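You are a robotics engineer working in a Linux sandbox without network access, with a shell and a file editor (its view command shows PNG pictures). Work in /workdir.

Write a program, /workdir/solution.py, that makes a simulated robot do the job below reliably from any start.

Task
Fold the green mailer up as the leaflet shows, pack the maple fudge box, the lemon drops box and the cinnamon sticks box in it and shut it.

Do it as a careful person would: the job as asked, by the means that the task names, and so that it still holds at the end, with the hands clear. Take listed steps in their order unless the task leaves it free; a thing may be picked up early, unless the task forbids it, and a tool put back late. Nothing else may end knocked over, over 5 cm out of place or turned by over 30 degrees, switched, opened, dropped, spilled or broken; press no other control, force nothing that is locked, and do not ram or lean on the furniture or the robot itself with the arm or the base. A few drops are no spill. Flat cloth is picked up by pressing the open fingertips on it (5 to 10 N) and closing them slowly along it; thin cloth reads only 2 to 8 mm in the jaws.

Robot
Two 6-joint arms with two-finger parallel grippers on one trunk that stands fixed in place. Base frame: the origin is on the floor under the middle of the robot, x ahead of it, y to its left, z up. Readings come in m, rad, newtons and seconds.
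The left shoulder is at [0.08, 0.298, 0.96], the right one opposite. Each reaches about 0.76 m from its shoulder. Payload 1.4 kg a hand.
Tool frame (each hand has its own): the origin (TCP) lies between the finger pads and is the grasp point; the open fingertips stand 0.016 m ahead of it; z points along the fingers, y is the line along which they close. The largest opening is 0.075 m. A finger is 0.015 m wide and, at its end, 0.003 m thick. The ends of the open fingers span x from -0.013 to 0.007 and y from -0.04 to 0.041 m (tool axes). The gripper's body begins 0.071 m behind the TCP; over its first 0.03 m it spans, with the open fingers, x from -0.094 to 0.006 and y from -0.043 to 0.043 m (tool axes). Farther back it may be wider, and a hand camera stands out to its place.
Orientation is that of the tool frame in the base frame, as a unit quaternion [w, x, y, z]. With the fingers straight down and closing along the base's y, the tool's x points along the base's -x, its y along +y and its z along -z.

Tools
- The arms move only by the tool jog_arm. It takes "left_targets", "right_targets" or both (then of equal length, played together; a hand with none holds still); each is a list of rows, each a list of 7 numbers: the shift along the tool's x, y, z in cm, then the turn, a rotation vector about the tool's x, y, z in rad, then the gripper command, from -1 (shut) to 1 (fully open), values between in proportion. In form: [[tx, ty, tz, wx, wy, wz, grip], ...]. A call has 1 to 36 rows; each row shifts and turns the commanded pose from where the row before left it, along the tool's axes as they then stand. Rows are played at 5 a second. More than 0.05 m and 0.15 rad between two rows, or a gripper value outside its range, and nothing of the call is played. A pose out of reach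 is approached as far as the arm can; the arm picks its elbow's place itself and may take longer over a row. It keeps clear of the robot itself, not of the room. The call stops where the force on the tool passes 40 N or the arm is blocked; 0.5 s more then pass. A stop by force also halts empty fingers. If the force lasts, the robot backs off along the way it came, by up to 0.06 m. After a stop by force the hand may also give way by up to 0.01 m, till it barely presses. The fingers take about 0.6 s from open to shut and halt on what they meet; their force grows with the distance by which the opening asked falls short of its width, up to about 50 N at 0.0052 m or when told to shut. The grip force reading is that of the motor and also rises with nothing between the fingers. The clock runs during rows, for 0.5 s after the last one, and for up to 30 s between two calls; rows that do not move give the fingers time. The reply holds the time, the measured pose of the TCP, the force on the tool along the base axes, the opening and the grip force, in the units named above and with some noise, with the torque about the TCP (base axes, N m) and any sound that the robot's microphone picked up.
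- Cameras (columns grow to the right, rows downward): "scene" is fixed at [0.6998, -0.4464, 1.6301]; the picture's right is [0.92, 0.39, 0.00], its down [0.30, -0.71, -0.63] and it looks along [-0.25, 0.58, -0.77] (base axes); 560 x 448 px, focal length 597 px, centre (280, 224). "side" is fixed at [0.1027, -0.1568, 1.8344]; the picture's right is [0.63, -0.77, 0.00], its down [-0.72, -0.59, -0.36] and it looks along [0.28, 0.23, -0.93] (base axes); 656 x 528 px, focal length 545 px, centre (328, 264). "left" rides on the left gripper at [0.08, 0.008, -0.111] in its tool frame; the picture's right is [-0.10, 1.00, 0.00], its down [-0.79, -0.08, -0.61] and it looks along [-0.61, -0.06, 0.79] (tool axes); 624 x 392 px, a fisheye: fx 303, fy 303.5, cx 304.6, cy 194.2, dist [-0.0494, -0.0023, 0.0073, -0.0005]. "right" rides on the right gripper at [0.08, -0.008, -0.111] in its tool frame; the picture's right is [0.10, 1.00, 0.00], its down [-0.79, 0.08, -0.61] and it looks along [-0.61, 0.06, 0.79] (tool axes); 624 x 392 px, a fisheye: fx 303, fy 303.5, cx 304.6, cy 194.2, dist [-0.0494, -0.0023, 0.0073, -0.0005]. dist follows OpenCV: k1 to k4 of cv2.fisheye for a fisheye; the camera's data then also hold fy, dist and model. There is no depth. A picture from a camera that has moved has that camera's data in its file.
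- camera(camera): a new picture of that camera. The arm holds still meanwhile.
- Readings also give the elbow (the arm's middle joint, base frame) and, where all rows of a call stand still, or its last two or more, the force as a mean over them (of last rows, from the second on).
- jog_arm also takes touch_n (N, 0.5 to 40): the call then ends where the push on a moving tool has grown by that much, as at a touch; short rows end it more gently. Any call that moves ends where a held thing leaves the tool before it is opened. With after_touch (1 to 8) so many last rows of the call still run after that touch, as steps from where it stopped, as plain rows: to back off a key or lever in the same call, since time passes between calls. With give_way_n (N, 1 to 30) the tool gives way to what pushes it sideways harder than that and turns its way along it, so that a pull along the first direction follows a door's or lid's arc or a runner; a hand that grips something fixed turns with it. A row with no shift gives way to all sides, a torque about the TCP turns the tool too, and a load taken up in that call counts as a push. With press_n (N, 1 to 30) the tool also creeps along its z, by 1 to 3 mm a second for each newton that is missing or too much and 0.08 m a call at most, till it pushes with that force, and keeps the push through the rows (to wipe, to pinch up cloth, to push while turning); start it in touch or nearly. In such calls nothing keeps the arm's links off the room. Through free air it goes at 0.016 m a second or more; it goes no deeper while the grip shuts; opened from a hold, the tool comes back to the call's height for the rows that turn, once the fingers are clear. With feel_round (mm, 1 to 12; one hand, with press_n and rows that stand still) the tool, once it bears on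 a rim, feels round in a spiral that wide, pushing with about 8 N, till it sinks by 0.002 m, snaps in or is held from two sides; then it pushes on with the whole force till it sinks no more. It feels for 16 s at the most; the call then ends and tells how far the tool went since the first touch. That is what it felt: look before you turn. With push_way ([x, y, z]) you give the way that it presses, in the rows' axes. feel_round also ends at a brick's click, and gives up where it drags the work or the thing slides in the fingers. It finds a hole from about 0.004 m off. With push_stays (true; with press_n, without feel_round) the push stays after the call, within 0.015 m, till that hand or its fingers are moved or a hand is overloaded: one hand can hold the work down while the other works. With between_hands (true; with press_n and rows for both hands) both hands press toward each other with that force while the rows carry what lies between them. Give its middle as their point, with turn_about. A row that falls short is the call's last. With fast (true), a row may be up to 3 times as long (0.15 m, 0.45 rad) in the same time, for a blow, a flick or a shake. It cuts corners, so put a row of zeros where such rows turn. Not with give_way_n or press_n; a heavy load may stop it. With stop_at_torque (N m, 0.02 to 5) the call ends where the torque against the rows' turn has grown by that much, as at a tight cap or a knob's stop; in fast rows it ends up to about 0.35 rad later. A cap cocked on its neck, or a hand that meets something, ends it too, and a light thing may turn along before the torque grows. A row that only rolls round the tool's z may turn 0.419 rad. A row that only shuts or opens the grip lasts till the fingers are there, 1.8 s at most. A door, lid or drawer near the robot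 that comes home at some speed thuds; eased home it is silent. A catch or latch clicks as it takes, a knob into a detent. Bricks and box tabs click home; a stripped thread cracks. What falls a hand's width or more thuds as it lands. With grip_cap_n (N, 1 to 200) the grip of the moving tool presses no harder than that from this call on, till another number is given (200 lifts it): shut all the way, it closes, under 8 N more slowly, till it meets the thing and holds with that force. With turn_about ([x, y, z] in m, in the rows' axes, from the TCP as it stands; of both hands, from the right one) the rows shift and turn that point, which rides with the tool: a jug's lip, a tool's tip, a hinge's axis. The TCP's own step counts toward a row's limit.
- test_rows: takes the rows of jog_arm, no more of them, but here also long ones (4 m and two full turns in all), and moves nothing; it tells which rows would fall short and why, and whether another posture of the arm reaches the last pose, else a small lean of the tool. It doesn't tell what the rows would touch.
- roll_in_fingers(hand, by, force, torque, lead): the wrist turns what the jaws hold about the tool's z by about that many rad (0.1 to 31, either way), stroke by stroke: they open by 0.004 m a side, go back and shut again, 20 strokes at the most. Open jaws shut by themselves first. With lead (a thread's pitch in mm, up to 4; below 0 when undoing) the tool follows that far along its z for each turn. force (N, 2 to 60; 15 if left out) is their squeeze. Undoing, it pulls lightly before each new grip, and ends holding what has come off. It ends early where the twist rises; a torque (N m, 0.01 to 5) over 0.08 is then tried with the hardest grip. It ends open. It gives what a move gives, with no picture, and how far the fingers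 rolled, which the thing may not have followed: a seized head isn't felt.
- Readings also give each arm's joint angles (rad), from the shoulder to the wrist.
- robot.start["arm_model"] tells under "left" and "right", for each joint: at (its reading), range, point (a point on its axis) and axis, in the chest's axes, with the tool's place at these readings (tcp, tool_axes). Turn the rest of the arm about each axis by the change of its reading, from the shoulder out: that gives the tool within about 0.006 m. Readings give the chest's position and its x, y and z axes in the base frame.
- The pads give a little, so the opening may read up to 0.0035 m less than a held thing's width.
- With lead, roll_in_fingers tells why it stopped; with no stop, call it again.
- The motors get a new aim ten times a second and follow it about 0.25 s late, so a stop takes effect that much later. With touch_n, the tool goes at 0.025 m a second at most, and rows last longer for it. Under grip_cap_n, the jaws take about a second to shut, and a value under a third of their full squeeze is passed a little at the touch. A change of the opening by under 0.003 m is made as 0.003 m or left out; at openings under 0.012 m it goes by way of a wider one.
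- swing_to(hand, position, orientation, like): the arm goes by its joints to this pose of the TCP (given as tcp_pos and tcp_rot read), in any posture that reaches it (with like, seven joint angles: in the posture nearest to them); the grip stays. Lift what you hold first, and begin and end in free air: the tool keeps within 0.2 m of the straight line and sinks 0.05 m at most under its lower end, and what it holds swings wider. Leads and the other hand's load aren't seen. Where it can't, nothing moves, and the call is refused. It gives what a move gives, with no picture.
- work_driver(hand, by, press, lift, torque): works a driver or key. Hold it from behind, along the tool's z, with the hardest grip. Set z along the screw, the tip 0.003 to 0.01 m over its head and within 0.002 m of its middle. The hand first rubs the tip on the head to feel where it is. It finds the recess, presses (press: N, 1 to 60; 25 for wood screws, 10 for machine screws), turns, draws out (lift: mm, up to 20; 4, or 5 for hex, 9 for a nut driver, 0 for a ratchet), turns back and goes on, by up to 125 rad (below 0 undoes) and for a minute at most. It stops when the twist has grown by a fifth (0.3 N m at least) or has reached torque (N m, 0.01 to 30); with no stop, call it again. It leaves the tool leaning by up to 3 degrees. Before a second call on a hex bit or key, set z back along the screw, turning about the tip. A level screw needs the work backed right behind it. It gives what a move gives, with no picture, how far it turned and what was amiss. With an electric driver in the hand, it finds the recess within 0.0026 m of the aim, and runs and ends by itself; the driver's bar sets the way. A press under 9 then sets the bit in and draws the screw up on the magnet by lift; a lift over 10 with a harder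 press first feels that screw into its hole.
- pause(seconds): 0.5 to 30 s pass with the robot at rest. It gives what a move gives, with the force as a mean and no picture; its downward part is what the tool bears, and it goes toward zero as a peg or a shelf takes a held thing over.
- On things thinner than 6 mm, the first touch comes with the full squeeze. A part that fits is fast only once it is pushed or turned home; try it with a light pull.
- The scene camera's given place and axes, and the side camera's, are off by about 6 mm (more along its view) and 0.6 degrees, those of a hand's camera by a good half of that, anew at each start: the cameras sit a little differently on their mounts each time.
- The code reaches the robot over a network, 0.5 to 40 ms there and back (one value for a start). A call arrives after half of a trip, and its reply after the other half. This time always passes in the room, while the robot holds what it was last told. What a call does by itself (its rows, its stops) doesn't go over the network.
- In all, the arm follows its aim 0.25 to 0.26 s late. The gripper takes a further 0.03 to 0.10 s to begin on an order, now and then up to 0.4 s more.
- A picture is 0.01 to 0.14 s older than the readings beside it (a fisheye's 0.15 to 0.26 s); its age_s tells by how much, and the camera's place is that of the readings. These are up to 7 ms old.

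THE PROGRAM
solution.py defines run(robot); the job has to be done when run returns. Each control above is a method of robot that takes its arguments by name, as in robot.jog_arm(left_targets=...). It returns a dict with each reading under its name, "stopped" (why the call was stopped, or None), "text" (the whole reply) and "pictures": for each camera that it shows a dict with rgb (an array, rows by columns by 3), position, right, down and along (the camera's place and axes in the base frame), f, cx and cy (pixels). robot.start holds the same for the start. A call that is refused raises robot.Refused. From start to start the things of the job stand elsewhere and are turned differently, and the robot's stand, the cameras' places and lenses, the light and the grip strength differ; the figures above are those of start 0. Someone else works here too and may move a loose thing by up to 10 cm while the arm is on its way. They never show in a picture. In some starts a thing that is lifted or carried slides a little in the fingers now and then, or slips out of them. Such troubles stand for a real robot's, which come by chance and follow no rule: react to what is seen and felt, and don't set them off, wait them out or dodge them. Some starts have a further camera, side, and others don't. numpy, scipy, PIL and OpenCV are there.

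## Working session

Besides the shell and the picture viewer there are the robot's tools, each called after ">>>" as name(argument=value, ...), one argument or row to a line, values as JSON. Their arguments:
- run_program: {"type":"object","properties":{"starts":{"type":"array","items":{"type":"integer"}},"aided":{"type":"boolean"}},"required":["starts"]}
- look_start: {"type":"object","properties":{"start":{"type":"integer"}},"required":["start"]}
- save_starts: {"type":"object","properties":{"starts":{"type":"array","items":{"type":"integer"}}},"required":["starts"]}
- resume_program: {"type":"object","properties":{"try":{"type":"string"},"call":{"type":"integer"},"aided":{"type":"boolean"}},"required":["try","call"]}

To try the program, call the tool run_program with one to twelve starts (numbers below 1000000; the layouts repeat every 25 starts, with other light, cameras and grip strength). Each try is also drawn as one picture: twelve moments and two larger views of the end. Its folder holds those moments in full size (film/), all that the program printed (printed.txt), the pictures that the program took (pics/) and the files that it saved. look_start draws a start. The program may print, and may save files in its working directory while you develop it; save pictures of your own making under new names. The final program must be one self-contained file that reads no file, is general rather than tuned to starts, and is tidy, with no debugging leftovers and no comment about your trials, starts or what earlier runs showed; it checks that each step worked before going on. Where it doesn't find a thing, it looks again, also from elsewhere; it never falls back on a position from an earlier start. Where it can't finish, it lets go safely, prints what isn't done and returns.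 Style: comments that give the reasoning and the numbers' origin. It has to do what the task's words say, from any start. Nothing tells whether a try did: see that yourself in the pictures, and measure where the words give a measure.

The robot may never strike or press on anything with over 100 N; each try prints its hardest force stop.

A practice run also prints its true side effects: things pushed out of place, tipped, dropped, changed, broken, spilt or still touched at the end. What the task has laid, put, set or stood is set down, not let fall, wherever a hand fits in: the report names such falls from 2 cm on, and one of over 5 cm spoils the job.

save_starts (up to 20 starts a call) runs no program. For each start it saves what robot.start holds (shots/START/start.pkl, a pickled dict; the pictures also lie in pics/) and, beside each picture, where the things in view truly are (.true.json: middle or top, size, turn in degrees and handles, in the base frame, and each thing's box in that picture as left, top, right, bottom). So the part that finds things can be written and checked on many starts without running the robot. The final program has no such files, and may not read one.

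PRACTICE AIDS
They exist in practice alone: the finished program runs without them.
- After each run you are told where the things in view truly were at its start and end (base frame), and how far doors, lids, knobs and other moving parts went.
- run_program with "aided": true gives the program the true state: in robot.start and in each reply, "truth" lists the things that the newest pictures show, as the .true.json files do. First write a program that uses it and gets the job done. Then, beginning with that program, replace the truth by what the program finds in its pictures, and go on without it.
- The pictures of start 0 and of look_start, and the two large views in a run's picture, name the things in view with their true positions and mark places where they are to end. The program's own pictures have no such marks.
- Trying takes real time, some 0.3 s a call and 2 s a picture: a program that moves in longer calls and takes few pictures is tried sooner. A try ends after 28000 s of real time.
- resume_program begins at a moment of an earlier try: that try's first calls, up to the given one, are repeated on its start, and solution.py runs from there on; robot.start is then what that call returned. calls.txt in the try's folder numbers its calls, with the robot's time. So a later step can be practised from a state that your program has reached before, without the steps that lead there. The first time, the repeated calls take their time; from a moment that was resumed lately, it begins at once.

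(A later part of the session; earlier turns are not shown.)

```bash
cd /workdir && cat src/a_arm.py src/b_move.py
```

```text
import copy
import itertools
import time

import cv2
import numpy as np
from scipy.ndimage import gaussian_filter, map_coordinates
from scipy.spatial.distance import cdist
from scipy.spatial.transform import Rotation, Slerp

X, Y, Z = np.eye(3)
HANDS = ('left', 'right')
DEG = np.pi / 180


class Failed(Exception):
    """A step that could not be done."""


def turn(v):
    return cv2.Rodrigues(np.asarray(v, float))[0]


def turn_of(R):
    return Rotation.from_matrix(R).as_rotvec()


def unit(v):
    v = np.asarray(v, float)
    return v / np.linalg.norm(v, axis=-1, keepdims=True)


def dot(a, b):
    return (a * b).sum(-1)


def other(hand):
    return 'left' if hand == 'right' else 'right'


# ---------------------------------------------------------------- the arms
# Link lengths (m) and joint ranges (rad) are those of robot.start["arm_model"].
# Joints here: azimuth, shoulder, elbow, wrist pitch, wrist lean, roll.
BASE = {'left': np.array([0.06, 0.3, 0.96]), 'right': np.array([0.06, -0.3, 0.96])}
SHOULDER, UPPER, FORE, BEND, WRIST = 0.02, 0.264, 0.2522, 0.24, 0.074
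TCP_OFF = np.array([0.044, 0, 0.1663])
Q_LOW = np.array([-2.58, -1.535, 0.30, -1.535, -1.535, -2.059])
Q_HIGH = np.array([2.58, 2.059, 3.054, 1.535, 1.535, 2.059])


def forward(hand, q):
    """TCP, tool axes, and each joint's place and axis, for any stack of joint vectors."""
    q = np.asarray(q, float)
    az, sh, el, pitch, lean, roll = (q[..., i, None] for i in range(6))
    out = np.cos(az) * X + np.sin(az) * Y
    across = np.cos(az) * Y - np.sin(az) * X

    def link(a):
        return np.sin(a) * out + np.cos(a) * Z
    p0 = BASE[hand] + 0 * out
    p1 = p0 + SHOULDER * out
    p2 = p1 + UPPER * link(sh)
    p3 = p2 + FORE * link(sh + el - BEND)
    d, hinge = link(sh + el + pitch), link(sh + el + pitch - np.pi / 2)
    p4 = p3 + WRIST * d
    z = np.cos(lean) * d + np.sin(lean) * across
    x = np.sin(roll) * np.cross(z, hinge) - np.cos(roll) * hinge
    R = np.stack([x, np.cross(z, x), z], -1)
    return (p4 + R @ TCP_OFF, R, np.stack([p0, p1, p2, p3, p4, p4], -2),
            np.stack([Z + 0 * out, across, across, across, hinge, -z], -2))


def inverse(hand, p, R):
    """Joint vectors for tool poses; out of reach, the elbow falls below its range."""
    x, z = R[..., 0], R[..., 2]
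    w = p - R @ TCP_OFF - BASE[hand]
    az = np.arctan2(w[..., 1], w[..., 0])
    out = np.stack([np.cos(az), np.sin(az), 0 * az], -1)
    lean = np.arcsin(np.clip(dot(z, np.cross(Z, out)), -1, 1))
    total = np.arctan2(dot(z, out), z[..., 2]) % (2 * np.pi)
    hinge = np.sin(total)[..., None] * Z - np.cos(total)[..., None] * out
    roll = np.arctan2(dot(x, np.cross(z, hinge)), -dot(x, hinge))
    r = dot(w, out) - WRIST * np.sin(total) - SHOULDER
    h = w[..., 2] - WRIST * np.cos(total)
    bend = np.arccos(np.clip((r * r + h * h - UPPER ** 2 - FORE ** 2) / (2 * UPPER * FORE), -1, 1))
    sh = np.arctan2(r, h) - np.arctan2(FORE * np.sin(bend), UPPER + FORE * np.cos(bend))
    return np.stack([az, sh, bend + BEND, total - sh - bend - BEND, lean, roll], -1)


def jacobian(hand, q):
    p, _, at, axes = forward(hand, q)
    return np.vstack([np.cross(axes, p - at).T, axes.T])


def wrist_lever(hand, q):
    """The longest lever that an upright force at the fingertips has on a wrist joint."""
    p, R, at, axes = forward(hand, q)
    return np.abs(np.cross(axes, (p + 0.016 * R[..., 2])[..., None, :] - at)[..., 3:, 2]).max(-1)


def joint_room(q):
    return np.minimum(q - Q_LOW, Q_HIGH - q).min(-1)


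def tool_axes(along, close):
    """Tool orientation with the fingers along one direction, closing nearest to another."""
    z = unit(along)
    y = unit(close - dot(z, close)[..., None] * z)
    return np.stack([np.cross(y, z), y, z], -1)


# ------------------------------------------------------------------ motion
# Each joint stops short of its aim by a dead band (friction over stiffness), so the
# aim is led by that much in the way the joint moves. A wanted push F is asked for as
# the joint deflection J'F / stiffness, which presses without dragging the tip along.
DEAD_BAND = np.array([7.5, 4, 9.6, 11.5, 12, 11.4]) / 1000    # measured by moving to and fro; it grows
DEAD_BAND_RISE = np.array([0, 53, 20, 66, 200, 0]) / 1000    # by this for each metre of the hand's lever on a joint
PLAY = np.array([2, 0, 0, 6, 6, 9]) / 1000    # a link trails its motor by this much more
SAG = np.array([0, 0.002, 0.005, 0, 0, 0])
STIFFNESS = np.array([80, 80, 80, 10, 10, 10.])
TRIM = np.array([3, 4, 3, 1.8, 1.5, 1.0]) / STIFFNESS    # torques for about 8 N at the fingertips
FULL_OPEN = 0.075
NO_FORCE = np.zeros(6)    # force, and torque about the TCP


def between(a, b, step, angle, least=1):
    """Poses after a, up to b, along the straight line."""
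    w = turn_of(a[1].T @ b[1])
    n = int(max(least, np.ceil(np.linalg.norm(b[0] - a[0]) / step), np.ceil(np.linalg.norm(w) / angle)))
    return [(a[0] + (b[0] - a[0]) * k / n, a[1] @ turn(w * k / n)) for k in range(1, n + 1)]


def most_press(hand, q):
    """The hardest downward push at a posture: an arm that is 0.1 m short of its aim counts as blocked."""
    J = jacobian(hand, q)[:3]
    return 0.075 / np.linalg.norm(J @ (J[2] / STIFFNESS))


def camera_pose(picture):
    axes = np.array([picture[k] for k in ('right', 'down', 'along')]).T
    return np.array(picture['position']), Rotation.from_matrix(axes).as_matrix()


class Arm:
    """What one arm was last told, and what it was meant to do by that."""

    def __init__(self, hand, reading):
        self.hand, self.opening = hand, FULL_OPEN
        self.lost = False    # a row fell short, so the robot's commanded pose may not be the one sent
        self.carried = None    # points of the box in its jaws, in tool axes
        self.error = np.zeros(6)    # true joint angles less those read
        self.read(reading)
        self.restart()
        if hand in reading.get('pictures', ()):
            (p, R), (eye, axes) = self.pose_read, camera_pose(reading['pictures'][hand])
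            self.seat = R.T @ (eye - p), R.T @ axes    # of the hand's camera

    def read(self, reading):
        w, x, y, z = reading[self.hand + '_tcp_rot']
        self.pose_read = (np.array(reading[self.hand + '_tcp_pos']), Rotation.from_quat([x, y, z, w]).as_matrix())
        self.q_read = inverse(self.hand, *self.pose_read)
        self.width = reading[self.hand + '_grip_width']
        self.load = np.array(reading[self.hand + '_contact_force'])

    def restart(self):
        """At the start and after a stop, the robot counts rows from where the tool stands."""
        self.sent, self.aim = self.pose_read, self.q_read
        self.lead, self.trim, self.force = np.zeros(6), np.zeros(6), NO_FORCE
        self.wanted = self.pose()

    def slack(self):
        return PLAY * self.lead

    def joints(self):
        return self.q_read + self.error - self.slack()

    def pose(self):
        return forward(self.hand, self.joints())[:2]

    def correct(self, gain=0.8, most=1.0):
        """Adds what the joints fell short by to their aim: called often, this stiffens the arm up to a limit."""
        miss = inverse(self.hand, *self.wanted) - self.joints()
        miss[np.abs(miss) < [0.001, 0.001, 0.0015, 0.003, 0.003, 0.006]] = 0    # under 0.5 mm at the fingertips
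        limit = TRIM * [most, most, most, 1, 1, 1]    # a wrist that is asked for more counts as blocked
        self.trim = np.clip(self.trim + gain * miss, -limit, limit)
        self.lead += 0.5 * np.abs(np.sign(miss)) * (np.sign(miss) - self.lead)    # half the way only, so as not to overshoot

    def rows(self, p, R, opening, force):
        """The jog rows that bring the tool to a true pose, pushing with a force."""
        q = inverse(self.hand, p, R) - self.error
        aim = q + jacobian(self.hand, q).T @ force / STIFFNESS
        _, axes, at, about = forward(self.hand, q)
        band = DEAD_BAND + DEAD_BAND_RISE * np.abs(np.cross(about, at[4] + 0.04 * axes[:, 2] - at)[:, 2])
        self.lead = np.clip(self.lead + 3 * (aim - self.aim) / band, -1, 1)
        self.aim, self.wanted, self.opening, self.force = aim, (p, R), opening, force
        goal = forward(self.hand, np.clip(aim + self.trim + band * self.lead + self.slack() - SAG, Q_LOW, Q_HIGH))[:2]
        rows = []
        for p1, R1 in between(self.sent, goal, 0.049, 0.149):
            p0, R0 = self.sent
            rows.append([*(100 * R0.T @ (p1 - p0)).tolist(), *turn_of(R0.T @ R1).tolist(),
                         float(np.clip(2 * opening / FULL_OPEN - 1, -1, 1))])
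            self.sent = p1, R1
        return rows

    def line(self, p=None, R=None, opening=None, force=NO_FORCE, step=0.03, least=1, start=None, evenly=False):
        """Waypoints along a straight line, with the force changing evenly."""
        p0, R0, open0, f0 = start or (*self.wanted, self.opening, self.force)
        poses = between((p0, R0), (p0 if p is None else p, R0 if R is None else R), step, 0.1, least)
        opening = open0 if opening is None else opening
        shares = np.arange(1, len(poses) + 1) / len(poses)
        return [(*pose, open0 + (opening - open0) * (k if evenly else 1), f0 + (force - f0) * k) for k, pose in zip(shares, poses)]


class Body:
    def __init__(self, robot):
        self.robot, self.reply, self.clicks = robot, robot.start, 0
        self.arms = {hand: Arm(hand, robot.start) for hand in HANDS}

    def call(self, control, **arguments):
        self.reply = getattr(self.robot, control)(**arguments)
        self.clicks += str(self.reply.get('heard')).count('click')
        for arm in self.arms.values():
            arm.read(self.reply)
        return self.reply

    def wait(self, seconds):
        self.call('pause', seconds=seconds)

    def play(self, paths, **options):
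        """Plays waypoints of one or both hands; the shorter list waits at its end."""
        n = max(map(len, paths.values()))
        rows = {hand: [] for hand in paths}
        for k in range(n):
            new = {hand: self.arms[hand].rows(*path[min(k, len(path) - 1)]) for hand, path in paths.items()}
            for hand, r in new.items():
                rows[hand] += r + [[0.0] * 6 + r[-1][6:]] * (max(map(len, new.values())) - len(r))
        for k in range(0, max(map(len, rows.values())), 36):
            self.call('jog_arm', **{hand + '_targets': r[k:k + 36] for hand, r in rows.items()}, **options)
            for hand in paths:
                self.arms[hand].lost |= any(key.startswith(hand + ' hand out of reach') for key in self.reply)
                for key in self.reply:
                    if key.startswith(hand + ' hand out of reach'): print(key[:10], key[58:], self.reply[key])
            for hand in paths:
                a = self.arms[hand]; e = np.linalg.norm(a.sent[0] - a.pose_read[0]); dq = inverse(hand, *a.sent) - a.q_read
                if k + 36 >= len(rows[hand]) and (e > 0.075 or self.reply['stopped']): print('  lag', hand, round(e * 1000), dq.round(2))
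            if self.reply['stopped']:
                print('Stopped:', self.reply['stopped'][:70])
                self.resume([hand for hand in HANDS if hand not in paths])
                return False
            if any(self.arms[hand].lost for hand in paths):
                for hand in paths:
                    if self.arms[hand].lost:
                        self.recover(hand)
                return False
        return True

    def resume(self, resting):
        """A stop takes the push off both arms; a resting hand that held the mailer down presses again."""
        pushes = {hand: (*arm.wanted, arm.opening, arm.force) for hand, arm in self.arms.items() if hand in resting and arm.force.any()}
        for arm in self.arms.values():
            arm.restart()
        for hand, push in pushes.items():
            any(self.move(hand, *push, least=3) for _ in range(3))

    def recover(self, hand):
        """Makes the commanded pose a known one again, by swinging to where the tool is."""
        arm = self.arms[hand]
        try:
            self.call('swing_to', hand=hand, position=self.reply[hand + '_tcp_pos'], orientation=self.reply[hand + '_tcp_rot'],
                      like=self.reply[hand + '_joint angles'])
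        except self.robot.Refused as e:
            print('refused', e)
            return
        arm.restart()
        arm.lost = False

    def move(self, hand, p=None, R=None, opening=None, force=NO_FORCE, step=0.03, least=1, **options):
        return self.play({hand: self.arms[hand].line(p, R, opening, np.asarray(force, float), step, least)}, **options)

    def picture(self, camera):
        return self.robot.camera(camera=camera)['pictures'][camera]
```

```bash
cd /workdir && cat src/c_shape.py src/d_mailer.py src/e_plan.py
```

```text
# ------------------------------------------------------- the robot's shape
# Measured on pictures that one hand took of the other (mm, tool axes). A finger is a
# fin: at each depth behind its tip it has a thickness and reaches that far to -x.
TIP = 0.016
FIN = np.array([[0, 2.5, -5], [5, 4, -9], [10, 5, -13], [20, 8, -23], [30, 11, -33], [40, 14, -43],
                [50, 17.5, -54], [60, 21, -70], [70, 25, -94], [85, 25, -94]])
FINGER = np.array([[x, y, 16 - depth] for depth, thick, back in FIN
                   for x in np.linspace(6, back, 2 + int(depth // 18)) for y in (0, thick)]) / 1000
FINGER_EDGES = np.array([[x, y, 16 - depth] for depth in np.arange(0, 70, 2.5)
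                         for x in (6, np.interp(depth, FIN[:, 0], FIN[:, 2]))
                         for y in (0, np.interp(depth, FIN[:, 0], FIN[:, 1]))]) / 1000
RAIL = np.array([[-96, -58, -71], [9, 58, -55]]) / 1000    # the plate and racks that the fingers run on
RAIL_POINTS = np.array([[x, y, z] for x in np.linspace(*RAIL[:, 0], 4) for y in np.linspace(*RAIL[:, 1], 5) for z in RAIL[:, 2]])
HAND_BALLS = np.array([[x, y, -84, 16] for x in (-8, -44, -80) for y in (-30, 0, 30)]
                      + [[-44, 0, z, 32] for z in (-115, -145, -175, -200)] + [[-78, 0, -118, 22]]
                      + [[15, 0, -100, 9], [35, 0, -103, 9], [55, 0, -105, 9], [84, 0, -114, 21]]) / 1000


def finger_points(p, R, opening):
    both = np.vstack([(FINGER + opening / 2 * Y) * [1, side, 1] for side in (1, -1)])
    return p[..., None, :] + both @ np.swapaxes(R, -1, -2)


def hand_points(p, R, opening):
    return np.concatenate([finger_points(p, R, opening), p[..., None, :] + RAIL_POINTS @ np.swapaxes(R, -1, -2)], -2)


def arm_balls(hand, q):
    """Balls that cover the hand's body, the wrist motors and the two long links."""
    p, R, at, axes = forward(hand, q)
    shoulder, elbow, wrist, roll = (at[..., i, :] for i in range(1, 5))
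    across, hinge = axes[..., 3, :], axes[..., 4, :]
    balls = [(roll + 0.045 * hinge, 0.034), (roll + 0.072 * hinge, 0.036), (wrist + 0.05 * hinge, 0.036),
             (wrist + 0.012 * across, 0.038), (wrist - 0.012 * across, 0.038)]
    balls += [(elbow + k * (wrist - elbow), r) for k, r in ((0, 0.05), (0.2, 0.055), (0.4, 0.045), (0.6, 0.04), (0.8, 0.038))]
    balls += [(shoulder + k * (elbow - shoulder), 0.042) for k in (0.4, 0.7)]
    centres = np.concatenate([p[..., None, :] + HAND_BALLS[:, :3] @ np.swapaxes(R, -1, -2),
                              np.stack([c for c, _ in balls], -2)], -2)
    return centres, np.r_[HAND_BALLS[:, 3], [r for _, r in balls]]


def box_gap(points, low, high):
    """Signed distance from points to a box along the axes."""
    d = np.maximum(low - points, points - high)
    return np.linalg.norm(np.maximum(d, 0), axis=-1) + np.minimum(d.max(-1), 0)


# -------------------------------------------------------------- the mailer
# The blank's cut, measured on hand-camera pictures (mm; x to its right, y to its lid).
# Each panel: its parent, a point of its crease, the way it points, and its outline.
TABLE, CARD, WALL = 0.75, 0.003, 0.0097
SIDES = {'L': -1, 'R': 1}


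def cut_blank():
    def both(half):
        return half + [(-x, y) for x, y in half[::-1]]
    ear = [(90, 59), (140, 59), (143, 62), (143, 109.5), (118, 123.7), (90, 125)]
    wing = [(82, 128.5), (99.3, 134.1), (113.5, 142.8), (129.3, 157.7), (144.4, 177), (144.4, 209.6), (82, 231.8)]
    cut = {'floor': (None, (0, 0), (0, 1), both([(93.3, -56.6), (93.3, 56.6)])),
           'front': ('floor', (0, -56.6), (0, -1), both([(90, -127.5), (90, -56.6)])),
           'back': ('floor', (0, 56.6), (0, 1), both([(90, 56.6), (90, 127.4)])),
           'lid': ('back', (0, 127.4), (0, 1), both([(82, 127.4), (82, 237)])),
           'tuck': ('lid', (0, 237), (0, 1), both([(77.7, 237), (77.7, 279), (74.5, 291), (65.7, 299.9), (53.7, 303.1)]))}
    for side, s in SIDES.items():
        for name, parent, at, outline in (
                ('front ear', 'front', 90, [(x, -y) for x, y in ear]), ('back ear', 'back', 90, ear),
                ('wing', 'lid', 82, wing),
                ('outer', 'floor', 93.3, [(93.3, -58.2), (164.3, -58.2), (164.3, 58.2), (93.3, 58.2)]),
                ('top', 'outer ' + side, 164.3, [(164.3, -54), (171, -54), (171, 54), (164.3, 54)]),
                ('inner', 'top ' + side, 171, [(171, -54), (240.7, -51), (240.7, 51), (171, 54)])):
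            cut[f'{name} {side}'] = (parent, (s * at, 0), (s, 0), [(s * x, y) for x, y in outline])
    return cut


class Panel:
    def __init__(self, parent, crease, way, outline):
        self.parent, self.crease, self.way = parent, np.r_[crease, 0] / 1000, np.r_[way, 0.0]
        self.axis = np.cross(self.way, Z)
        self.corners = np.c_[outline, np.zeros(len(outline))] / 1000
        self.edges = np.roll(self.corners, -1, 0) - self.corners
        self.middle = self.corners.mean(0)
        normals = unit(np.cross(self.edges, Z))
        self.normals = normals * np.sign(dot(normals, self.corners - self.middle))[:, None]
        self.limits = dot(self.normals, self.corners)
        self.rim = np.vstack([a + e * np.arange(0, 1, 1 / np.ceil(np.linalg.norm(e) / 0.008))[:, None]
                              for a, e in zip(self.corners, self.edges)])

    def outside(self, flat):
        return (flat @ self.normals.T - self.limits).max(-1)


PANELS = {name: Panel(*v) for name, v in cut_blank().items()}
CREASES = list(PANELS)[1:]
INDEX = {name: 6 + k for k, name in enumerate(CREASES)}
SUBTREE = {name: [name] for name in PANELS}    # each panel with all that hangs on it
for _name in CREASES[::-1]:
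    SUBTREE[PANELS[_name].parent] += SUBTREE[_name]
TRAY = np.array([0.096, 0.06, 0.075])    # half length, half width and height with the walls up


class Mailer:
    """Its state: the floor's shift and turn (x, y, z, tilt, tilt, yaw) and each crease's angle."""

    def __init__(self, state):
        self.state = np.array(state, float)
        self.yaw, self.place = self.state[5], self.state[[0, 1, 5]]
        self.axes = turn(self.yaw * Z)
        self.origin = np.r_[self.state[:2], TABLE]
        self.frames = {'floor': (turn([*self.state[3:5], 0]) @ self.axes, self.origin + (self.state[2] + CARD / 2) * Z)}
        for name in CREASES:
            panel = PANELS[name]
            R, t = self.frames[panel.parent]
            folded = R @ turn(panel.axis * self.state[INDEX[name]])
            self.frames[name] = folded, t + (R - folded) @ panel.crease

    def angle(self, name):
        return self.state[INDEX[name]] / DEG

    def bent(self, angles):
        state = self.state.copy()
        for name, angle in angles.items():
            state[INDEX[name]] = angle * DEG
        return Mailer(state)

    def placed(self, place=(0, 0, 0)):
        """The same shape, level on the table at another x, y and yaw; at zero, in its own frame."""
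        return Mailer([*place[:2], 0, 0, 0, place[2], *self.state[6:]])

    def at(self, x, y, z):
        """A point given in mm from the floor's middle, z from the table."""
        return self.origin + self.axes @ [x, y, z] / 1000

    def on(self, name, x, y, z=0):
        """A point of a panel, given in mm as on the flat blank, z from the card's middle."""
        R, t = self.frames[name]
        return t + R @ [x, y, z] / 1000

    def way(self, name):
        return self.frames[name][0] @ PANELS[name].way

    def face(self, name):
        """The normal of the panel's inner face, which is up on the flat blank."""
        return self.frames[name][0][:, 2]

    def hinge(self, name):
        return self.frames[name][0] @ PANELS[name].axis

    def gap(self, points, names):
        gap = np.full(points.shape[:-1], 1.0)
        for name in names:
            R, t = self.frames[name]
            flat = (points - t) @ R
            a, b = PANELS[name].outside(flat), np.abs(flat[..., 2]) - CARD / 2
            gap = np.minimum(gap, np.hypot(np.maximum(a, 0), np.maximum(b, 0)) + np.minimum(np.maximum(a, b), 0))
        return gap

    def rims(self, names=PANELS):
        return np.vstack([PANELS[name].rim @ self.frames[name][0].T + self.frames[name][1] for name in names])


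# ---------------------------------------------------------------- planning
# The trunk's plate, the two arm mounts and the mast; test_rows refuses poses within
# about 0.02 m of them.
TRUNK = [((-0.1, -0.42, 0.81), (0.148, 0.42, 0.85)), ((0.01, 0.255, 0.85), (0.105, 0.345, 1.0)),
         ((0.01, -0.345, 0.85), (0.105, -0.255, 1.0)), ((-0.1, -0.05, 0.85), (0.04, 0.05, 1.8))]
ROOMY = 0.012    # more spare room than this is no better


def finger_gap(local, opening):
    """Distance from points in tool axes to the nearer finger, below zero inside it."""
    depth = TIP - local[..., 2]
    out = np.abs(local[..., 1]) - opening / 2
    thick, back = (np.interp(depth, FIN[:, 0] / 1000, FIN[:, k] / 1000) for k in (1, 2))
    return np.max([-depth, depth - 0.085, local[..., 0] - 0.006, 0.72 * (back - local[..., 0]), -out, 0.95 * (out - thick)], 0)


def hand_room(p, R, opening, mailer, touch=()):
    """Spare room (m) between tool poses and the mailer or the table; what is meant to be touched counts as roomy."""
    centres, tips = p[:, None] + HAND_BALLS[:, :3] @ np.swapaxes(R, -1, -2), finger_points(p, R, opening)
    spare = [(centres[..., 2] - HAND_BALLS[:, 3]).min(-1) - TABLE - 0.004,
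             tips[..., 2].min(-1) - TABLE + 0.014 * ('table' in touch)]
    rail = p[:, None] + RAIL_POINTS @ np.swapaxes(R, -1, -2)
    spare.append(rail[..., 2].min(-1) - TABLE - 0.002)
    if mailer is not None:
        spare += [(mailer.gap(centres, PANELS) - HAND_BALLS[:, 3]).min(-1) - 0.002, mailer.gap(rail, PANELS).min(-1)]
        rims = mailer.rims()
        rims = rims[np.all((rims > rail.min((0, 1)) - 0.02) & (rims < rail.max((0, 1)) + 0.02), 1)]
        spare.append(box_gap((rims - p[:, None]) @ R, *RAIL).min(-1, initial=1))
        for names, grace in (([n for n in PANELS if n not in touch], 0), ([n for n in PANELS if n in touch], 0.014)):
            if names:
                rims = mailer.rims(names)
                rims = rims[np.all((rims > tips.min((0, 1)) - 0.02) & (rims < tips.max((0, 1)) + 0.02), 1)]
                spare.append(mailer.gap(tips, names).min(-1) + grace)
                spare.append(finger_gap((rims - p[:, None]) @ R, opening).min(-1, initial=1) + grace)
    return np.min(spare, 0)


class Room:
    """Everything but the mailer that an arm has to keep clear of."""

    def __init__(self):
        self.blocks = {}    # things on the table: origin, axes, low corner, high corner
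        self.edge = None    # a point on the table's front edge, and the way onto the table
        self.cleared = None    # where the flat blank lay at first: nothing else stands there

    def with_mailer(self, mailer):
        """The room with the folded-up tray and each panel of its lid as further blocks."""
        room = copy.copy(self)
        room.blocks = {**self.blocks, 'tray': (mailer.origin, mailer.axes, -TRAY * [1, 1, 0], TRAY)}
        for name in SUBTREE['lid']:
            (R, t), corners = mailer.frames[name], PANELS[name].corners
            room.blocks[name] = t, R, corners.min(0) - 0.004, corners.max(0) + 0.004
        return room

    def free_spots(self, box):
        """Places on the table where a box can be put aside, the nearest to it first."""
        grid = np.array(list(itertools.product(np.arange(-0.21, 0.22, 0.03), np.arange(-0.12, 0.28, 0.03), [0])))
        spots = np.array([[x, y, yaw * DEG] for x, y, _ in to_room(self.cleared, grid) for yaw in range(-90, 90, 30)])
        points = to_room(spots[:, None], box.points + TABLE * Z)
        spots = spots[(self.gap(points).min(1) > 0.03) & (self.inland(points).min(1) > 0.02)]
        return spots[np.argsort(np.linalg.norm(spots[:, :2] - box.place[:2], axis=1), kind='stable')]

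    def gap(self, points, guard=0.0):
        gaps = [box_gap(points, np.array(low), np.array(high)) - guard for low, high in TRUNK]
        gaps += [box_gap((points - origin) @ axes, low, high) for origin, axes, low, high in self.blocks.values()]
        return np.min(gaps, 0)

    def inland(self, points):
        """How far points lie from the table's front edge."""
        return (points - self.edge[0]) @ self.edge[1]

    def fits(self, mailer, places):
        """Spare room (m) of the mailer at each place: off everything else, its floor on the table."""
        own = mailer.placed()
        rims, floor = (to_room(places[:, None], own.rims(names)[::3]) for names in (PANELS, ['floor']))
        return np.minimum(self.gap(rims).min(-1) - 0.008, self.inland(floor).min(-1))

    def clearance(self, hand, q, opening, rest=None, mailer=None, place=np.zeros(3), guard=0.018):
        """Spare room (m) of each joint vector. The mailer counts for the links only: hand_room has the hand."""
        p, R, _, _ = forward(hand, q)
        centres, radii = arm_balls(hand, q)
        tips = hand_points(p, R, opening)
        points, size = np.concatenate([centres, tips], -2), np.r_[radii + 0.004, np.zeros(tips.shape[-2])]
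        gap = self.gap(points, guard) - size
        gap[..., len(radii) - 2:len(radii)] = 1    # the upper arm stands on its mount
        spare = [0.12 * (joint_room(q) - 0.03), (centres[..., 2] - radii).min(-1) - TABLE - 0.004, gap.min(-1)]
        if rest is not None:
            apart = cdist(points.reshape(-1, 3), rest[0]) - rest[1]
            spare.append((apart.min(-1).reshape(gap.shape) - size).min(-1) - 0.018)
        if mailer is not None:
            links = slice(len(HAND_BALLS), None)
            local = (centres[:, links] - (place * [1, 1, 0])[..., None, :]) @ axes_of(place)
            spare.append((mailer.gap(local, PANELS) - radii[links]).min(-1) - 0.006)
        return np.min(spare, 0)


def arm_bulk(hand, q, opening):
    """An arm as an obstacle for the other one."""
    centres, radii = arm_balls(hand, q)
    p, R, _, _ = forward(hand, q)
    fins = np.array([[x, s * (opening * 500 + y), z] for s in (1, -1)
                     for x, y, z in ((-2, 2, 8), (-6, 4, -10), (-8, 6, -30), (-30, 6, -30), (-8, 10, -55), (-45, 10, -55), (-80, 10, -60))])
    return np.vstack([centres, p + fins @ R.T / 1000]), np.r_[radii, [0.008, 0.012, 0.015, 0.015, 0.018, 0.018, 0.018] * 2]


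def spread(along, most, rolls=24, step=10):
    """Tool orientations whose fingers point within so many degrees of a direction."""
    first = tool_axes(along, np.cross(along, [0.6, 0.48, 0.64]))
    out = []
    for lean in np.arange(0, most + 1, step) * DEG:
        for way in np.linspace(0, 2 * np.pi, max(1, round(2 * np.pi * np.sin(lean) / (step * DEG))), endpoint=False):
            out.append(first @ turn(lean * np.array([np.cos(way), np.sin(way), 0])))
    spins = np.array([turn(2 * np.pi * k / rolls * Z) for k in range(rolls)])
    return (np.array(out)[:, None] @ spins).reshape(-1, 3, 3)


def family(close, leans, tilts, along=-Z):
    """Orientations that close along a direction, either way round: leant about it, then tilted toward it."""
    side = unit(np.cross(close, along))
    return np.array([turn(side * tilt * DEG) @ turn(close * lean * DEG) @ tool_axes(along, way * close)
                     for way in (1, -1) for lean in leans for tilt in tilts])


def axes_of(place):
    c, s = np.cos(place[..., 2, None]), np.sin(place[..., 2, None])
    return np.stack([c * X + s * Y, c * Y - s * X, Z + 0 * c], -1)


def to_room(place, p, R=None):
    """From the frame of something that stands at x, y and yaw to the base frame."""
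    place = np.asarray(place, float)
    axes = axes_of(place)
    p = (axes @ p[..., None])[..., 0] + place * [1, 1, 0]
    return p if R is None else (p, axes @ R)


class Step:
    """One waypoint of a stroke: where a point of the tool is to be, for an orientation yet to be chosen.

    A tool point's y counts in half openings, so that it rides on a finger. With against, the
    fingers stand back from the point as far as their shape needs to just touch that panel.
    """

    def __init__(self, point, opening, mailer, touch=(), against=None, swing=np.eye(3),
                 force=0 * Z, torque=0 * Z, shut=False, back=0.0):
        self.point, self.opening, self.mailer, self.touch, self.against = point, opening, mailer, touch, against
        self.swing, self.force, self.torque, self.shut, self.back = swing, force, torque, shut, back

    def but(self, **changes):
        return Step(**{**vars(self), **changes})

    def pose(self, R, tip):
        R = self.swing @ R
        p = self.point - (R @ (tip * [1, self.opening / 2, 1])[..., None])[..., 0]
        if self.against is None:
            return p - self.back * R[..., 2], R
        panel, axes, origin = self.against
        away = unit(np.maximum(-axes[:, 2], [-1, -1, 0]) + 1e-6 * axes @ panel.way)
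        walls, limits = np.vstack([panel.normals, -Z]), np.r_[panel.limits, CARD / 2]
        rate, shift = walls @ (away @ axes) + 1e-9, 0
        for side in (1, -1) if self.opening < 0.005 else (tip[..., 1, None, None],):
            points = p[..., None, :] + (FINGER_EDGES + self.opening / 2 * Y) * (X + side * Y + Z) @ np.swapaxes(R, -1, -2)
            ends = (limits - (points - origin) @ axes @ walls.T) / rate
            leave, enter = ends[..., rate > 0].min(-1), ends[..., rate < 0].max(-1, initial=-1)
            shift = np.maximum(shift, np.where(enter < leave, leave, 0).max(-1))
        return p + shift[..., None] * away - self.back * R[..., 2], R


class Job:
    """A stroke in the mailer's own frame, with those hand orientations that fit the mailer's shape."""

    def __init__(self, steps, options, tips, cost=0, tip_first=()):
        tips, cost = np.broadcast_to(tips, (len(options), 3)), cost + np.zeros(len(options))
        for step in tip_first:    # here the fingertip itself should push, not the finger's side
            p, R = step.pose(options, tips)
            cost = cost + 0.5 * np.linalg.norm(p + (R @ (tips * [1, step.opening / 2, 1])[..., None])[..., 0] - step.point, axis=1)
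        alive, spare = np.flatnonzero(cost < 0.012), np.full(len(options), ROOMY)
        for step in steps[::-1]:
            if len(alive):
                spare[alive] = np.minimum(spare[alive], hand_room(*step.pose(options[alive], tips[alive]), step.opening, step.mailer, step.touch))
                alive = alive[spare[alive] > 0]
        self.kept, self.offered = alive, len(options)
        self.steps, self.options, self.tips, self.cost, self.spare = steps, options[alive], tips[alive], cost[alive], spare[alive]
        self.poses = [step.pose(self.options, self.tips) for step in steps]

    def swept(self):
        """Points 0.02 m apart on the way of the card's moving edges."""
        rims = np.array([step.mailer.rims() for step in self.steps])
        rims = rims[:, np.linalg.norm(rims - rims[0], axis=2).max(0) > 0.01]
        points = np.linspace(rims[:-1], rims[1:], 4).reshape(-1, 3)
        return points[np.unique(np.round(points / 0.02), axis=0, return_index=True)[1]]

    def rank(self, room, hand, places, rest=None):
        """For each place of the mailer and each orientation: the spare room less the cost, or -1 where it does not fit."""
        shape = places.shape[:-1] + self.spare.shape
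        at, k = (index.ravel() for index in np.indices((places.size // 3, len(self.spare))))
        places, spare, score = places.reshape(-1, 3)[at], self.spare[k], np.full(len(k), -1.0)
        alive = np.arange(len(k))
        for thorough, (step, (p, R)) in itertools.product((False, True), list(zip(self.steps, self.poses))):
            if len(alive):
                q = inverse(hand, *to_room(places[alive], p[k[alive]], R[k[alive]]))
                left = 0.12 * (joint_room(q) - 0.03)
                if thorough:    # a push is asked for as a pose beyond the true one, and the trunk's guard goes by that
                    left = room.clearance(hand, q, step.opening, rest, step.mailer, places[alive], 0.033 if step.force.any() else 0.02)
                if step.force.any():    # fingers press only where the table is
                    for side in (-0.5, 0.5):
                        tip = step.point + side * step.opening * R[k[alive], :, 1] * (self.tips[k[alive], 1:2] == 0)
                        left = np.minimum(left, room.inland(to_room(places[alive], tip)) - 0.008)
                spare[alive] = np.minimum(spare[alive], left)
                alive = alive[spare[alive] > 0]
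        score[alive] = spare[alive] - self.cost[k[alive]]
        return score.reshape(shape)


def offered_ranks(job, room, hand, places):
    """A job's ranks in the order of the orientations that it was offered."""
    score = np.full(places.shape[:-1] + (job.offered,), -1.0)
    score[..., job.kept] = job.rank(room, hand, places)
    return score


class Stroke:
    """A job, with the hand and the orientation chosen for it."""

    def __init__(self, job, hand, k, score, place):
        self.job, self.hand, self.score, self.place = job, hand, score, place
        self.steps, self.R, self.tip = job.steps, job.options[k], job.tips[k]
        self.shift = np.zeros(3)    # corrects for where the arm was found to be

    def pose(self, step):
        return to_room(self.place, *step.pose(self.R, self.tip))

    def joints(self, step):
        return inverse(self.hand, *self.pose(step))

    def bulk(self):
        """What the other arm has to keep clear of meanwhile."""
        card = to_room(self.place, self.job.swept())
        parts = [arm_bulk(self.hand, self.joints(step), step.opening) for step in self.steps] + [(card, np.full(len(card), -0.012))]
        return np.vstack([centres for centres, _ in parts]), np.concatenate([radii for _, radii in parts])


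def best_strokes(room, jobs, hand, place, rest=None, count=1):
    found = []
    for job in jobs:
        score = job.rank(room, hand, place, rest)
        found += [Stroke(job, hand, k, score[k], place) for k in np.argsort(-score)[:count] if score[k] > -1]
    return sorted(found, key=lambda stroke: -stroke.score)[:count]


def best_pair(room, jobs, holds, place, hands=HANDS, tries=4):
    """The best stroke for a working hand and, if holds are given, for the hand that holds the mailer meanwhile."""
    best = (-1, None, None)
    for hand in hands:
        for work in best_strokes(room, jobs, hand, place, None, tries if holds else 1):
            if work.score <= best[0]:
                break
            for hold in best_strokes(room, holds, other(hand), place, work.bulk()) if holds else [None]:
                score = min(work.score, hold.score if hold else 1)
                if score > best[0]:
                    best = score, work, hold
    return best


PARK = {'left': np.array([0.9, -0.25, 1.65, 1.3, 0, 0]), 'right': np.array([-0.9, -0.25, 1.65, 1.3, 0, 0])}


def route(room, hand, start, goal, opening, mailer, rest, load=None):
    """A way between two postures through free air, as joint vectors; by other postures where the straight one is blocked."""
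    def leg(a, b, step=0.05):
        n = max(1, int(np.ceil(np.abs((b - a) * [1.2, 1.2, 1, 0.8, 0.8, 0.6]).max() / step)))
        return a + (b - a) * np.arange(1, n + 1)[:, None] / n

    def spare(q):
        p, R, _, _ = forward(hand, q)
        gaps = [room.clearance(hand, q, opening, rest, mailer), hand_room(p, R, opening, mailer)]
        if load is not None:
            points = p[:, None] + load @ np.swapaxes(R, -1, -2)
            gaps += [gap.min(-1) - 0.005 for gap in (room.gap(points), mailer.gap(points, PANELS), points[..., 2] - TABLE)]
        return np.min(gaps, 0)
    ends = spare(np.array([start, goal]))

    def clear(a, b):
        q = leg(a, b, 0.03)
        # near its two ends a way may be as tight as they are
        need = np.minimum(0.018, np.min([e - 0.003 + 0.04 * np.abs(q - x).max(1) for e, x in zip(ends, (start, goal))], 0))
        return np.all(spare(q[::5]) > need[::5]) and np.all(spare(q) > need)
    if clear(start, goal):
        return leg(start, goal, 0.075)
    rng = np.random.default_rng(0)
    trees = [{(): start}, {(): goal}]
    for k in range(1500):
        grow, meet = trees[k % 2], trees[1 - k % 2]
        base = start + (goal - start) * rng.uniform(-0.1, 1.1)
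        lift = np.array([0, -1, -0.1, 0.5, 0, 0]) * rng.uniform(0, 0.9)
        q = np.clip(base + lift + rng.normal(0, min(0.5, 0.12 + k / 500), 6), Q_LOW + 0.2, Q_HIGH - 0.2)
        key = min(grow, key=lambda n: np.abs(grow[n] - q).sum())
        q = grow[key] + (q - grow[key]) * min(1, rng.uniform(0.3, 1.5) / np.abs(q - grow[key]).max())
        if not clear(grow[key], q):
            continue
        key += (k,)
        grow[key] = q
        near = min(meet, key=lambda n: np.abs(meet[n] - q).sum())
        if clear(q, meet[near]):
            way = [grow[key[:i]] for i in range(len(key) + 1)] + [meet[near[:i]] for i in range(len(near), -1, -1)]
            way, short = way[::-1] if k % 2 else way, [start]
            while len(way) > 1:
                way = way[next(i for i in range(len(way) - 1, 0, -1) if i == 1 or clear(way[0], way[i])):]
                short.append(way[0])
            return np.vstack([leg(a, b, 0.075) for a, b in zip(short, short[1:])])
    raise Failed(f'no free way for the {hand} arm')
```

```bash
cd /workdir && cat src/g_act.py
```

```text
# ------------------------------------------------------------------ acting
WALL_PRESS = 15


class Worker(Body):
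    def __init__(self, robot):
        super().__init__(robot)
        self.room, self.eyes = Room(), Tracker(self.arms)
        self.cameras = list(robot.start['pictures'])

    @property
    def mailer(self):
        return self.eyes.mailer

    def bulk(self, hand):
        return arm_bulk(hand, self.arms[hand].joints(), self.arms[hand].width)

    def travel(self, hand, q, opening=None):
        arm = self.arms[hand]
        opening = arm.opening if opening is None else opening
        if arm.lost:
            self.recover(hand)
        way = route(self.room, hand, inverse(hand, *arm.wanted), q, max(opening, arm.width), self.mailer, self.bulk(other(hand)), arm.carried)
        arm.trim = np.zeros(6)
        if not self.play({hand: [(*forward(hand, x)[:2], opening, NO_FORCE) for x in way]}):
            raise Failed(f'the {hand} arm was stopped on its way')

    def park(self, hand):
        if np.abs(self.arms[hand].q_read - PARK[hand]).max() > 0.2:
            self.travel(hand, PARK[hand])

    def begin(self, stroke):
        """Brings the hand to the first step of a stroke; the other arm makes way if it has to."""
        hand, first = stroke.hand, stroke.steps[0]
        rest = self.bulk(other(hand))
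        if not self.arms[other(hand)].force.any() and min(
                self.room.clearance(hand, stroke.joints(step), step.opening, rest) for step in stroke.steps) < min(stroke.score, 0.01):
            self.park(other(hand))
        self.travel(hand, stroke.joints(first), 0.0 if first.shut else first.opening)

    def path(self, stroke, steps, pace, least=1, evenly=False):
        arm, path, axes = self.arms[stroke.hand], [], turn(stroke.place[2] * Z)
        for step in steps:
            p, R = stroke.pose(step)
            force = axes @ step.force
            wrench = np.r_[force, np.cross(to_room(stroke.place, step.point) - p, force) + axes @ step.torque]
            path += arm.line(p + stroke.shift, R, 0.0 if step.shut else step.opening, wrench, pace, least, path[-1] if path else None, evenly)
        return path

    def follow(self, stroke, steps, pace=0.008, least=1, **options):
        return self.play({stroke.hand: self.path(stroke, steps, pace, least)}, **options)

    def miss(self, stroke, step):
        """How far the stroke's tool point is from where a step has it, in the base frame."""
        tip = stroke.tip * [1, step.opening / 2, 1]
        (p0, R0), (p1, R1) = self.arms[stroke.hand].pose(), stroke.pose(step)
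        return p1 + R1 @ tip - p0 - R0 @ tip

    def settle(self, stroke, step, within=0.002, **options):
        """Brings the tool point home in free air, against the joints' friction."""
        for k in range(5):
            self.follow(stroke, [step, step], **options)    # the wrist takes a moment longer to come to rest
            if np.linalg.norm(self.miss(stroke, step) + stroke.shift) < within:
                break
            self.arms[stroke.hand].correct(0.6)

    def track(self, stroke, steps, pace=0.006, rows=2, most=1.0, **options):
        """Follows steps in short calls, making up after each for what the load held the arm back."""
        path = self.path(stroke, steps, pace, 1, True)
        for k in range(0, len(path), rows):
            # card that gives way between the jaws counts as a lost load, which is no reason to give up
            if not self.play({stroke.hand: path[k:k + rows]}, **options) and 'held thing' not in str(self.reply['stopped']):
                return False
            self.arms[stroke.hand].correct(0.6, most)
        return True

    def views(self, cameras):
        if set(cameras) & set(HANDS):
            self.wait(0.5)    # a hand camera's picture is up to 0.26 s old
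        self.eyes.follow_arms()
        return [View(name, self.picture(name), self.arms) for name in cameras if name in self.cameras]

    def look(self, *cameras):
        self.seen = self.views(cameras)
        state, spread, expected, found = self.eyes.fit(self.seen)
        self.eyes.accept(state, spread)
        return expected, found

    def view_from(self, hand, target, distances, cost=None, opening=FULL_OPEN, aim=0.3):
        """Brings a hand's camera to look at a point, so many rad beyond its own fingertips."""
        options = spread(-Z, 50, 12, 12)
        options = np.tile(options, (len(distances), 1, 1))
        sight = turn([0, aim, 0]) @ unit(-LENS * [1, 0, 1])
        tips = LENS * [1, 0, 1] + np.repeat(distances, len(options) // len(distances))[:, None] * sight
        step = Step(target, opening, self.mailer)
        effort = 0.001 * np.abs(inverse(hand, *step.pose(options, tips)) - self.arms[hand].q_read).sum(1)
        job = Job([step], options, tips, effort + (cost(options @ sight) if cost else 0))
        strokes = best_strokes(self.room, [job], hand, np.zeros(3), self.bulk(other(hand)))
        if not strokes:
            raise Failed(f'the {hand} hand has no room to look')
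        self.begin(strokes[0])

    def hold(self, stroke):
        """Presses the blank on the table, as hard as the wrist may without counting as blocked."""
        above, down = stroke.steps
        self.begin(stroke)
        force = min(24, 2.6 / wrist_lever(stroke.hand, stroke.joints(down)))
        print('hold force', force)
        self.settle(stroke, down.but(force=0 * Z, point=down.point + 0.012 * Z), 0.003)
        for share in (1, 0.7):
            self.follow(stroke, [down.but(force=0 * Z, point=down.point - 0.002 * Z)])
            stroke.shift = -self.miss(stroke, down)
            if self.follow(stroke, [down.but(force=-share * force * Z)], least=4):
                return
        raise Failed('the mailer cannot be held down')

    def let_go(self, stroke):
        above, down = stroke.steps
        self.follow(stroke, [down.but(force=0 * Z), above], least=2)

    def pinch_edge(self, stroke, press=18):
        """Sets one fingertip on the crease and shuts the other on the panel's edge."""
        flat = stroke.steps[1]
        wide, hinge = flat.but(opening=FULL_OPEN, force=0 * Z), unit(turn_of(stroke.steps[2].swing))
        hover = wide.but(point=flat.point + 0.008 * Z)
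        self.take(stroke)
        self.settle(stroke, hover)
        self.look(stroke.hand)
        stroke.place = self.mailer.place
        self.settle(stroke, hover)
        self.follow(stroke, [wide.but(point=flat.point - 0.003 * Z)], 0.003)
        self.note('touch', stroke, wide)
        stroke.shift = -self.miss(stroke, wide)
        # the outer tip has to stay on the table while the jaws shut, hence the torque
        pressed = wide.but(force=-press * Z, torque=-0.35 * hinge)
        self.follow(stroke, [pressed], least=4)
        self.follow(stroke, [pressed.but(shut=True)], least=7, grip_cap_n=9)

    def rolled(self, stroke, angle, opening, force, torque=0.0, shut=False):
        """The pinch step with the hand rolled about the crease."""
        hinge = unit(turn_of(stroke.steps[2].swing))
        return stroke.steps[1].but(opening=opening, swing=turn(angle * DEG * hinge), force=-force * Z, torque=torque * hinge, shut=shut)

    def roll(self, stroke, press=18):
        """Rolls the pinched panel up, slowly at first, and holds it there while its crease sets."""
        width = self.arms[stroke.hand].width
        self.note('shut', stroke, self.rolled(stroke, 0, width, 0))
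        stroke.shift = -self.miss(stroke, self.rolled(stroke, 0, width, 0))
        arc = [self.rolled(stroke, a, width, np.interp(a, [8, 28], [press, 10]), 0.1, True)
               for a in np.r_[np.arange(2, 16, 2), np.linspace(16, PINCH_ROLL, 10)]]
        self.follow(stroke, arc)
        self.wait(4)
        self.note('rolled', stroke, arc[-1])

    def pinch(self, stroke):
        self.pinch_edge(stroke)
        self.roll(stroke)
        self.follow(stroke, [self.rolled(stroke, PINCH_ROLL, FULL_OPEN, 0)], least=3, grip_cap_n=200)
        self.follow(stroke, stroke.steps[-1:])
        self.note('away', stroke, stroke.steps[-1])

    def ratchet(self, stroke):
        """Pinches and rolls until the panel stands so steep that the shutting jaws slide it up and take it by its faces."""
        arm = self.arms[stroke.hand]
        self.pinch_edge(stroke)
        for k in range(5):
            self.roll(stroke, 12 if k else 18)
            width = arm.width
            slope = np.arccos(min(1, width / 0.069)) / DEG    # of the panel in the jaws
            back, wide = kept(slope + PINCH_ROLL) - slope, min(FULL_OPEN, width + 0.008)
            self.follow(stroke, [self.rolled(stroke, a, width, 10, shut=True) for a in np.linspace(PINCH_ROLL, back, 6)])
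            self.follow(stroke, [self.rolled(stroke, back, wide, 10), self.rolled(stroke, 0, wide, 10, 0.1)], least=3)
            goal = arm.width
            while 0 < goal and arm.width < goal + 0.004:
                goal = max(0.0, arm.width - 0.012)
                self.follow(stroke, [self.rolled(stroke, 0, o, 12, 0.1) for o in (arm.width / 2 + goal / 2, goal, goal)])
            if arm.width < 0.008:
                return
        raise Failed('the front wall does not come up')

    def carry(self, stroke, places):
        """With the front wall in the jaws: folds it over as far as the hand can, then slides the blank by it."""
        def at(angle, force=8):
            step = self.rolled(stroke, angle, CARD, force, shut=True)
            return step.but(point=step.point + 0.002 * Y)
        stroke.shift = -self.miss(stroke, at(0))
        self.follow(stroke, [at(a) for a in (15, 30, 42, 52)], least=2)
        self.wait(4)
        self.note('over', stroke, at(52))
        self.follow(stroke, [at(a) for a in (40, 25, 12, 2)])
        self.follow(stroke, [at(2, 0)], least=5, grip_cap_n=30)
        stroke.shift, path = 0.002 * Z - self.miss(stroke, at(2)), []
        for stroke.place in places:
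            path += self.path(stroke, [at(2, 0)], 1)[-1:]
        self.play({stroke.hand: path + path[-1:]})
        self.note('carried', stroke, at(2))
        free = at(2, 0).but(opening=0.03, shut=False, point=at(2).point + 0.004 * Y)
        stroke.shift = -self.miss(stroke, at(2))
        self.follow(stroke, [free], least=3, grip_cap_n=200)
        self.follow(stroke, [free.but(back=0.085)], 0.02)

    def take(self, stroke):
        """Goes to a stroke's start, has a last look from there and aims anew."""
        self.begin(stroke)
        before = self.arms[stroke.hand].pose()[0]
        self.look(stroke.hand)
        print('look moved hand by', ((self.arms[stroke.hand].pose()[0] - before) * 1000).round(1))
        stroke.place = self.mailer.place

    def bear(self, stroke, arc, most):
        """Follows an arc under load and holds its end for as long as a crease takes to set."""
        for i, step in enumerate(arc):
            if not self.track(stroke, [step], 0.008, most=most):
                raise Failed('the hand was stopped')
            if VERBOSE: self.note(f'arc{i}', stroke, step)
        for k in range(8):
            self.track(stroke, [step], most=most)
            self.wait(0.5)
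            if k >= 3 and np.linalg.norm(self.miss(stroke, step)) < 0.004:
                break
        self.note(f'peak{k}', stroke, step)
        self.wait(2)

    def push(self, stroke, most=1.5):
        _, start, *arc, ease, rest, end, away = stroke.steps
        arm = self.arms[stroke.hand]
        self.take(stroke)
        self.settle(stroke, start, 0.003)
        free = arm.trim
        self.bear(stroke, arc, most)
        arm.trim = free
        self.follow(stroke, [ease, rest, end])
        self.follow(stroke, [away], 0.02)
        self.note('away', stroke, away)

    def nudge(self, stroke):
        _, start, *arc, end, away = stroke.steps
        self.begin(stroke)
        self.settle(stroke, start, 0.003)
        self.track(stroke, arc, 0.008, 3)
        self.note('nudged', stroke, arc[-1])
        self.follow(stroke, [end, away], 0.012)
        self.note('away', stroke, away)

    def feel_table(self, stroke, step):
        """Touches the table under a step, and corrects the stroke's height by what was felt."""
        arm = self.arms[stroke.hand]
        low = step.but(point=step.point + (TABLE - 0.002 - step.point[2]) * Z, force=-3 * Z)
        self.follow(stroke, [low], least=4)
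        stroke.shift = (finger_points(*arm.pose(), arm.width)[:, 2].min() - TABLE) * Z
        print('table', stroke.shift[2].round(4))

    def roll_strip(self, stroke):
        """Gives whether the tabs have clicked."""
        _, start, *arc, away = stroke.steps
        self.take(stroke)
        self.follow(stroke, [start])
        if self.room.inland(to_room(stroke.place, start.point)) > 0.02:
            self.feel_table(stroke, start)
        self.settle(stroke, start)
        self.note('start', stroke, start)
        for i, step in enumerate(arc):
            self.track(stroke, [step], 0.008, grip_cap_n=40)
            if i in (0, 1, 4, 10, 13): self.note(f's{i}', stroke, step)
        shut, clicks, arm = arc[-1].but(shut=True), self.clicks, self.arms[stroke.hand]
        for attempt in range(3):
            self.follow(stroke, [shut], least=6, grip_cap_n=40)
            self.note('shut', stroke, shut)
            if arm.width < WALL - 0.004:
                raise Failed('the side wall is not in the jaws')
            if arm.width < WALL + 0.002:
                self.follow(stroke, [shut], least=2, grip_cap_n=14)
                # sliding down in a light grip, the inner finger drags the tabs into their slots
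                for depth in np.arange(0.006, 0.03, 0.003):
                    if not self.track(stroke, [shut.but(point=shut.point - depth * Z)], most=2) or self.clicks >= clicks + 2:
                        break
                self.note(f'down{depth*1000:.0f}', stroke, shut)
                if self.clicks >= clicks + 2:
                    break
            arm.trim = np.zeros(6)
            self.follow(stroke, [arc[-3].but(point=arc[-3].point - 0.008 * Z)], least=5)
            self.track(stroke, arc[-2:], 0.008, grip_cap_n=40)
        self.leave_wall(stroke, shut)
        return self.clicks >= clicks + 2

    def leave_wall(self, stroke, at):
        self.arms[stroke.hand].trim = np.zeros(6)
        stroke.shift = -self.miss(stroke, at)
        free = at.but(opening=at.opening, shut=False, force=0 * Z, against=None)
        self.follow(stroke, [free.but(shut=True)], least=2)
        p, R = self.arms[stroke.hand].wanted
        self.move(stroke.hand, p, R, 0.032, least=4)
        self.move(stroke.hand, p + (TABLE + 0.125 - p[2]) * Z, step=0.02)

    def take_wall(self, stroke):
        _, around, down = stroke.steps
        self.take(stroke)
        self.settle(stroke, stroke.steps[0].but(point=down.point + 0.045 * Z), 0.003)
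        self.follow(stroke, [around], 0.015)
        self.settle(stroke, around)
        self.follow(stroke, [down.but(force=0 * Z)], least=6, grip_cap_n=30)
        stroke.shift = -self.miss(stroke, down)
        self.note('wall', stroke, down)

    def bear_down(self, stroke, force, height=0.0):
        down = stroke.steps[-1]
        force = min(force, most_press(stroke.hand, stroke.joints(down)))
        self.follow(stroke, [down.but(force=-force * Z, point=down.point + height * Z)], least=3)

    def slide(self, stroke, places):
        """Moves the mailer by its wall."""
        down, path = stroke.steps[-1], []
        for stroke.place in places:
            path += self.path(stroke, [down.but(force=0 * Z, point=down.point + 0.002 * Z)], 1)[-1:]
        self.play({stroke.hand: path + path[-1:]})
        self.bear_down(stroke, 0)

    def move_mailer(self, place):
        m = self.mailer
        places = np.linspace(m.place, place, 2 + int(max(np.linalg.norm((place - m.place)[:2]) / 0.015, abs(place[2] - m.yaw) / 0.06)))
        score, hand, job, k = max(((ranks.max(), hand, job, ranks.argmax()) for job in handle_jobs(m.placed()) if len(job.kept) for hand in HANDS
                                   for ranks in [job.rank(self.room, hand, places).min(0)]), key=lambda found: found[0])
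        if score == -1:
            raise Failed('no grip to move the mailer by')
        stroke = Stroke(job, hand, k, score, m.place)
        self.park(other(hand))
        self.take_wall(stroke)
        self.slide(stroke, places[1:])
        self.leave_wall(stroke, stroke.steps[-1])

    def swing(self, stroke, most=1.0):
        _, start, grip, *arc, ease, rest, opened, away = stroke.steps
        arm = self.arms[stroke.hand]
        self.take(stroke)
        self.settle(stroke, start, 0.003)
        free = arm.trim
        self.follow(stroke, [grip], least=5)
        self.note('grip', stroke, grip)
        self.bear(stroke, arc, most)
        arm.trim = free
        self.follow(stroke, [ease, rest])
        self.follow(stroke, [opened, away], least=4)
        self.note('away', stroke, away)

    def lift_box(self, stroke, box):
        """Gives whether the box is in the jaws."""
        above, low = stroke.steps
        arm = self.arms[stroke.hand]
        self.begin(stroke)
        self.settle(stroke, low.but(point=low.point + 0.02 * Z))
        self.note('hover', stroke, low)
        self.follow(stroke, [low.but(point=low.point - (GRIP_HEIGHT + 0.003) * Z, force=-2 * Z)], 0.004)
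        self.note('touch', stroke, low)
        stroke.shift = (finger_points(*arm.pose(), arm.width)[:, 2].min() - box.bottom) * Z
        self.settle(stroke, low)
        self.note('low', stroke, low)
        self.follow(stroke, [low.but(shut=True)], least=6, grip_cap_n=20)
        self.note('shut', stroke, low)
        self.follow(stroke, [above.but(shut=True)], 0.012)
        self.note('up', stroke, above)
        arm.carried = (box.points @ stroke.R + stroke.tip)
        return abs(arm.width - box.width) < 0.006

    def set_box(self, stroke, box):
        *above, low = (step.but(shut=True) for step in stroke.steps)
        arm, free = self.arms[stroke.hand], stroke.steps
        stroke.steps = [*above, low]
        self.begin(stroke)
        self.settle(stroke, above[0])
        self.note('over', stroke, above[0])
        self.track(stroke, [*above[1:], low.but(point=low.point + 0.006 * Z)], 0.01, 3)
        self.note('near', stroke, low)
        self.follow(stroke, [low.but(point=low.point - 0.004 * Z, force=-2 * Z)], 0.004, 3)
        self.note('down', stroke, low)
        stroke.shift, arm.trim, arm.carried = -self.miss(stroke, low), np.zeros(6), None
        self.follow(stroke, [low], least=2)
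        self.follow(stroke, [free[-1]], least=4)
        self.note('open', stroke, low)
        self.follow(stroke, free[-2::-1], 0.012)
        self.note('up', stroke, free[0])

    def note(self, *a):
        pass
```

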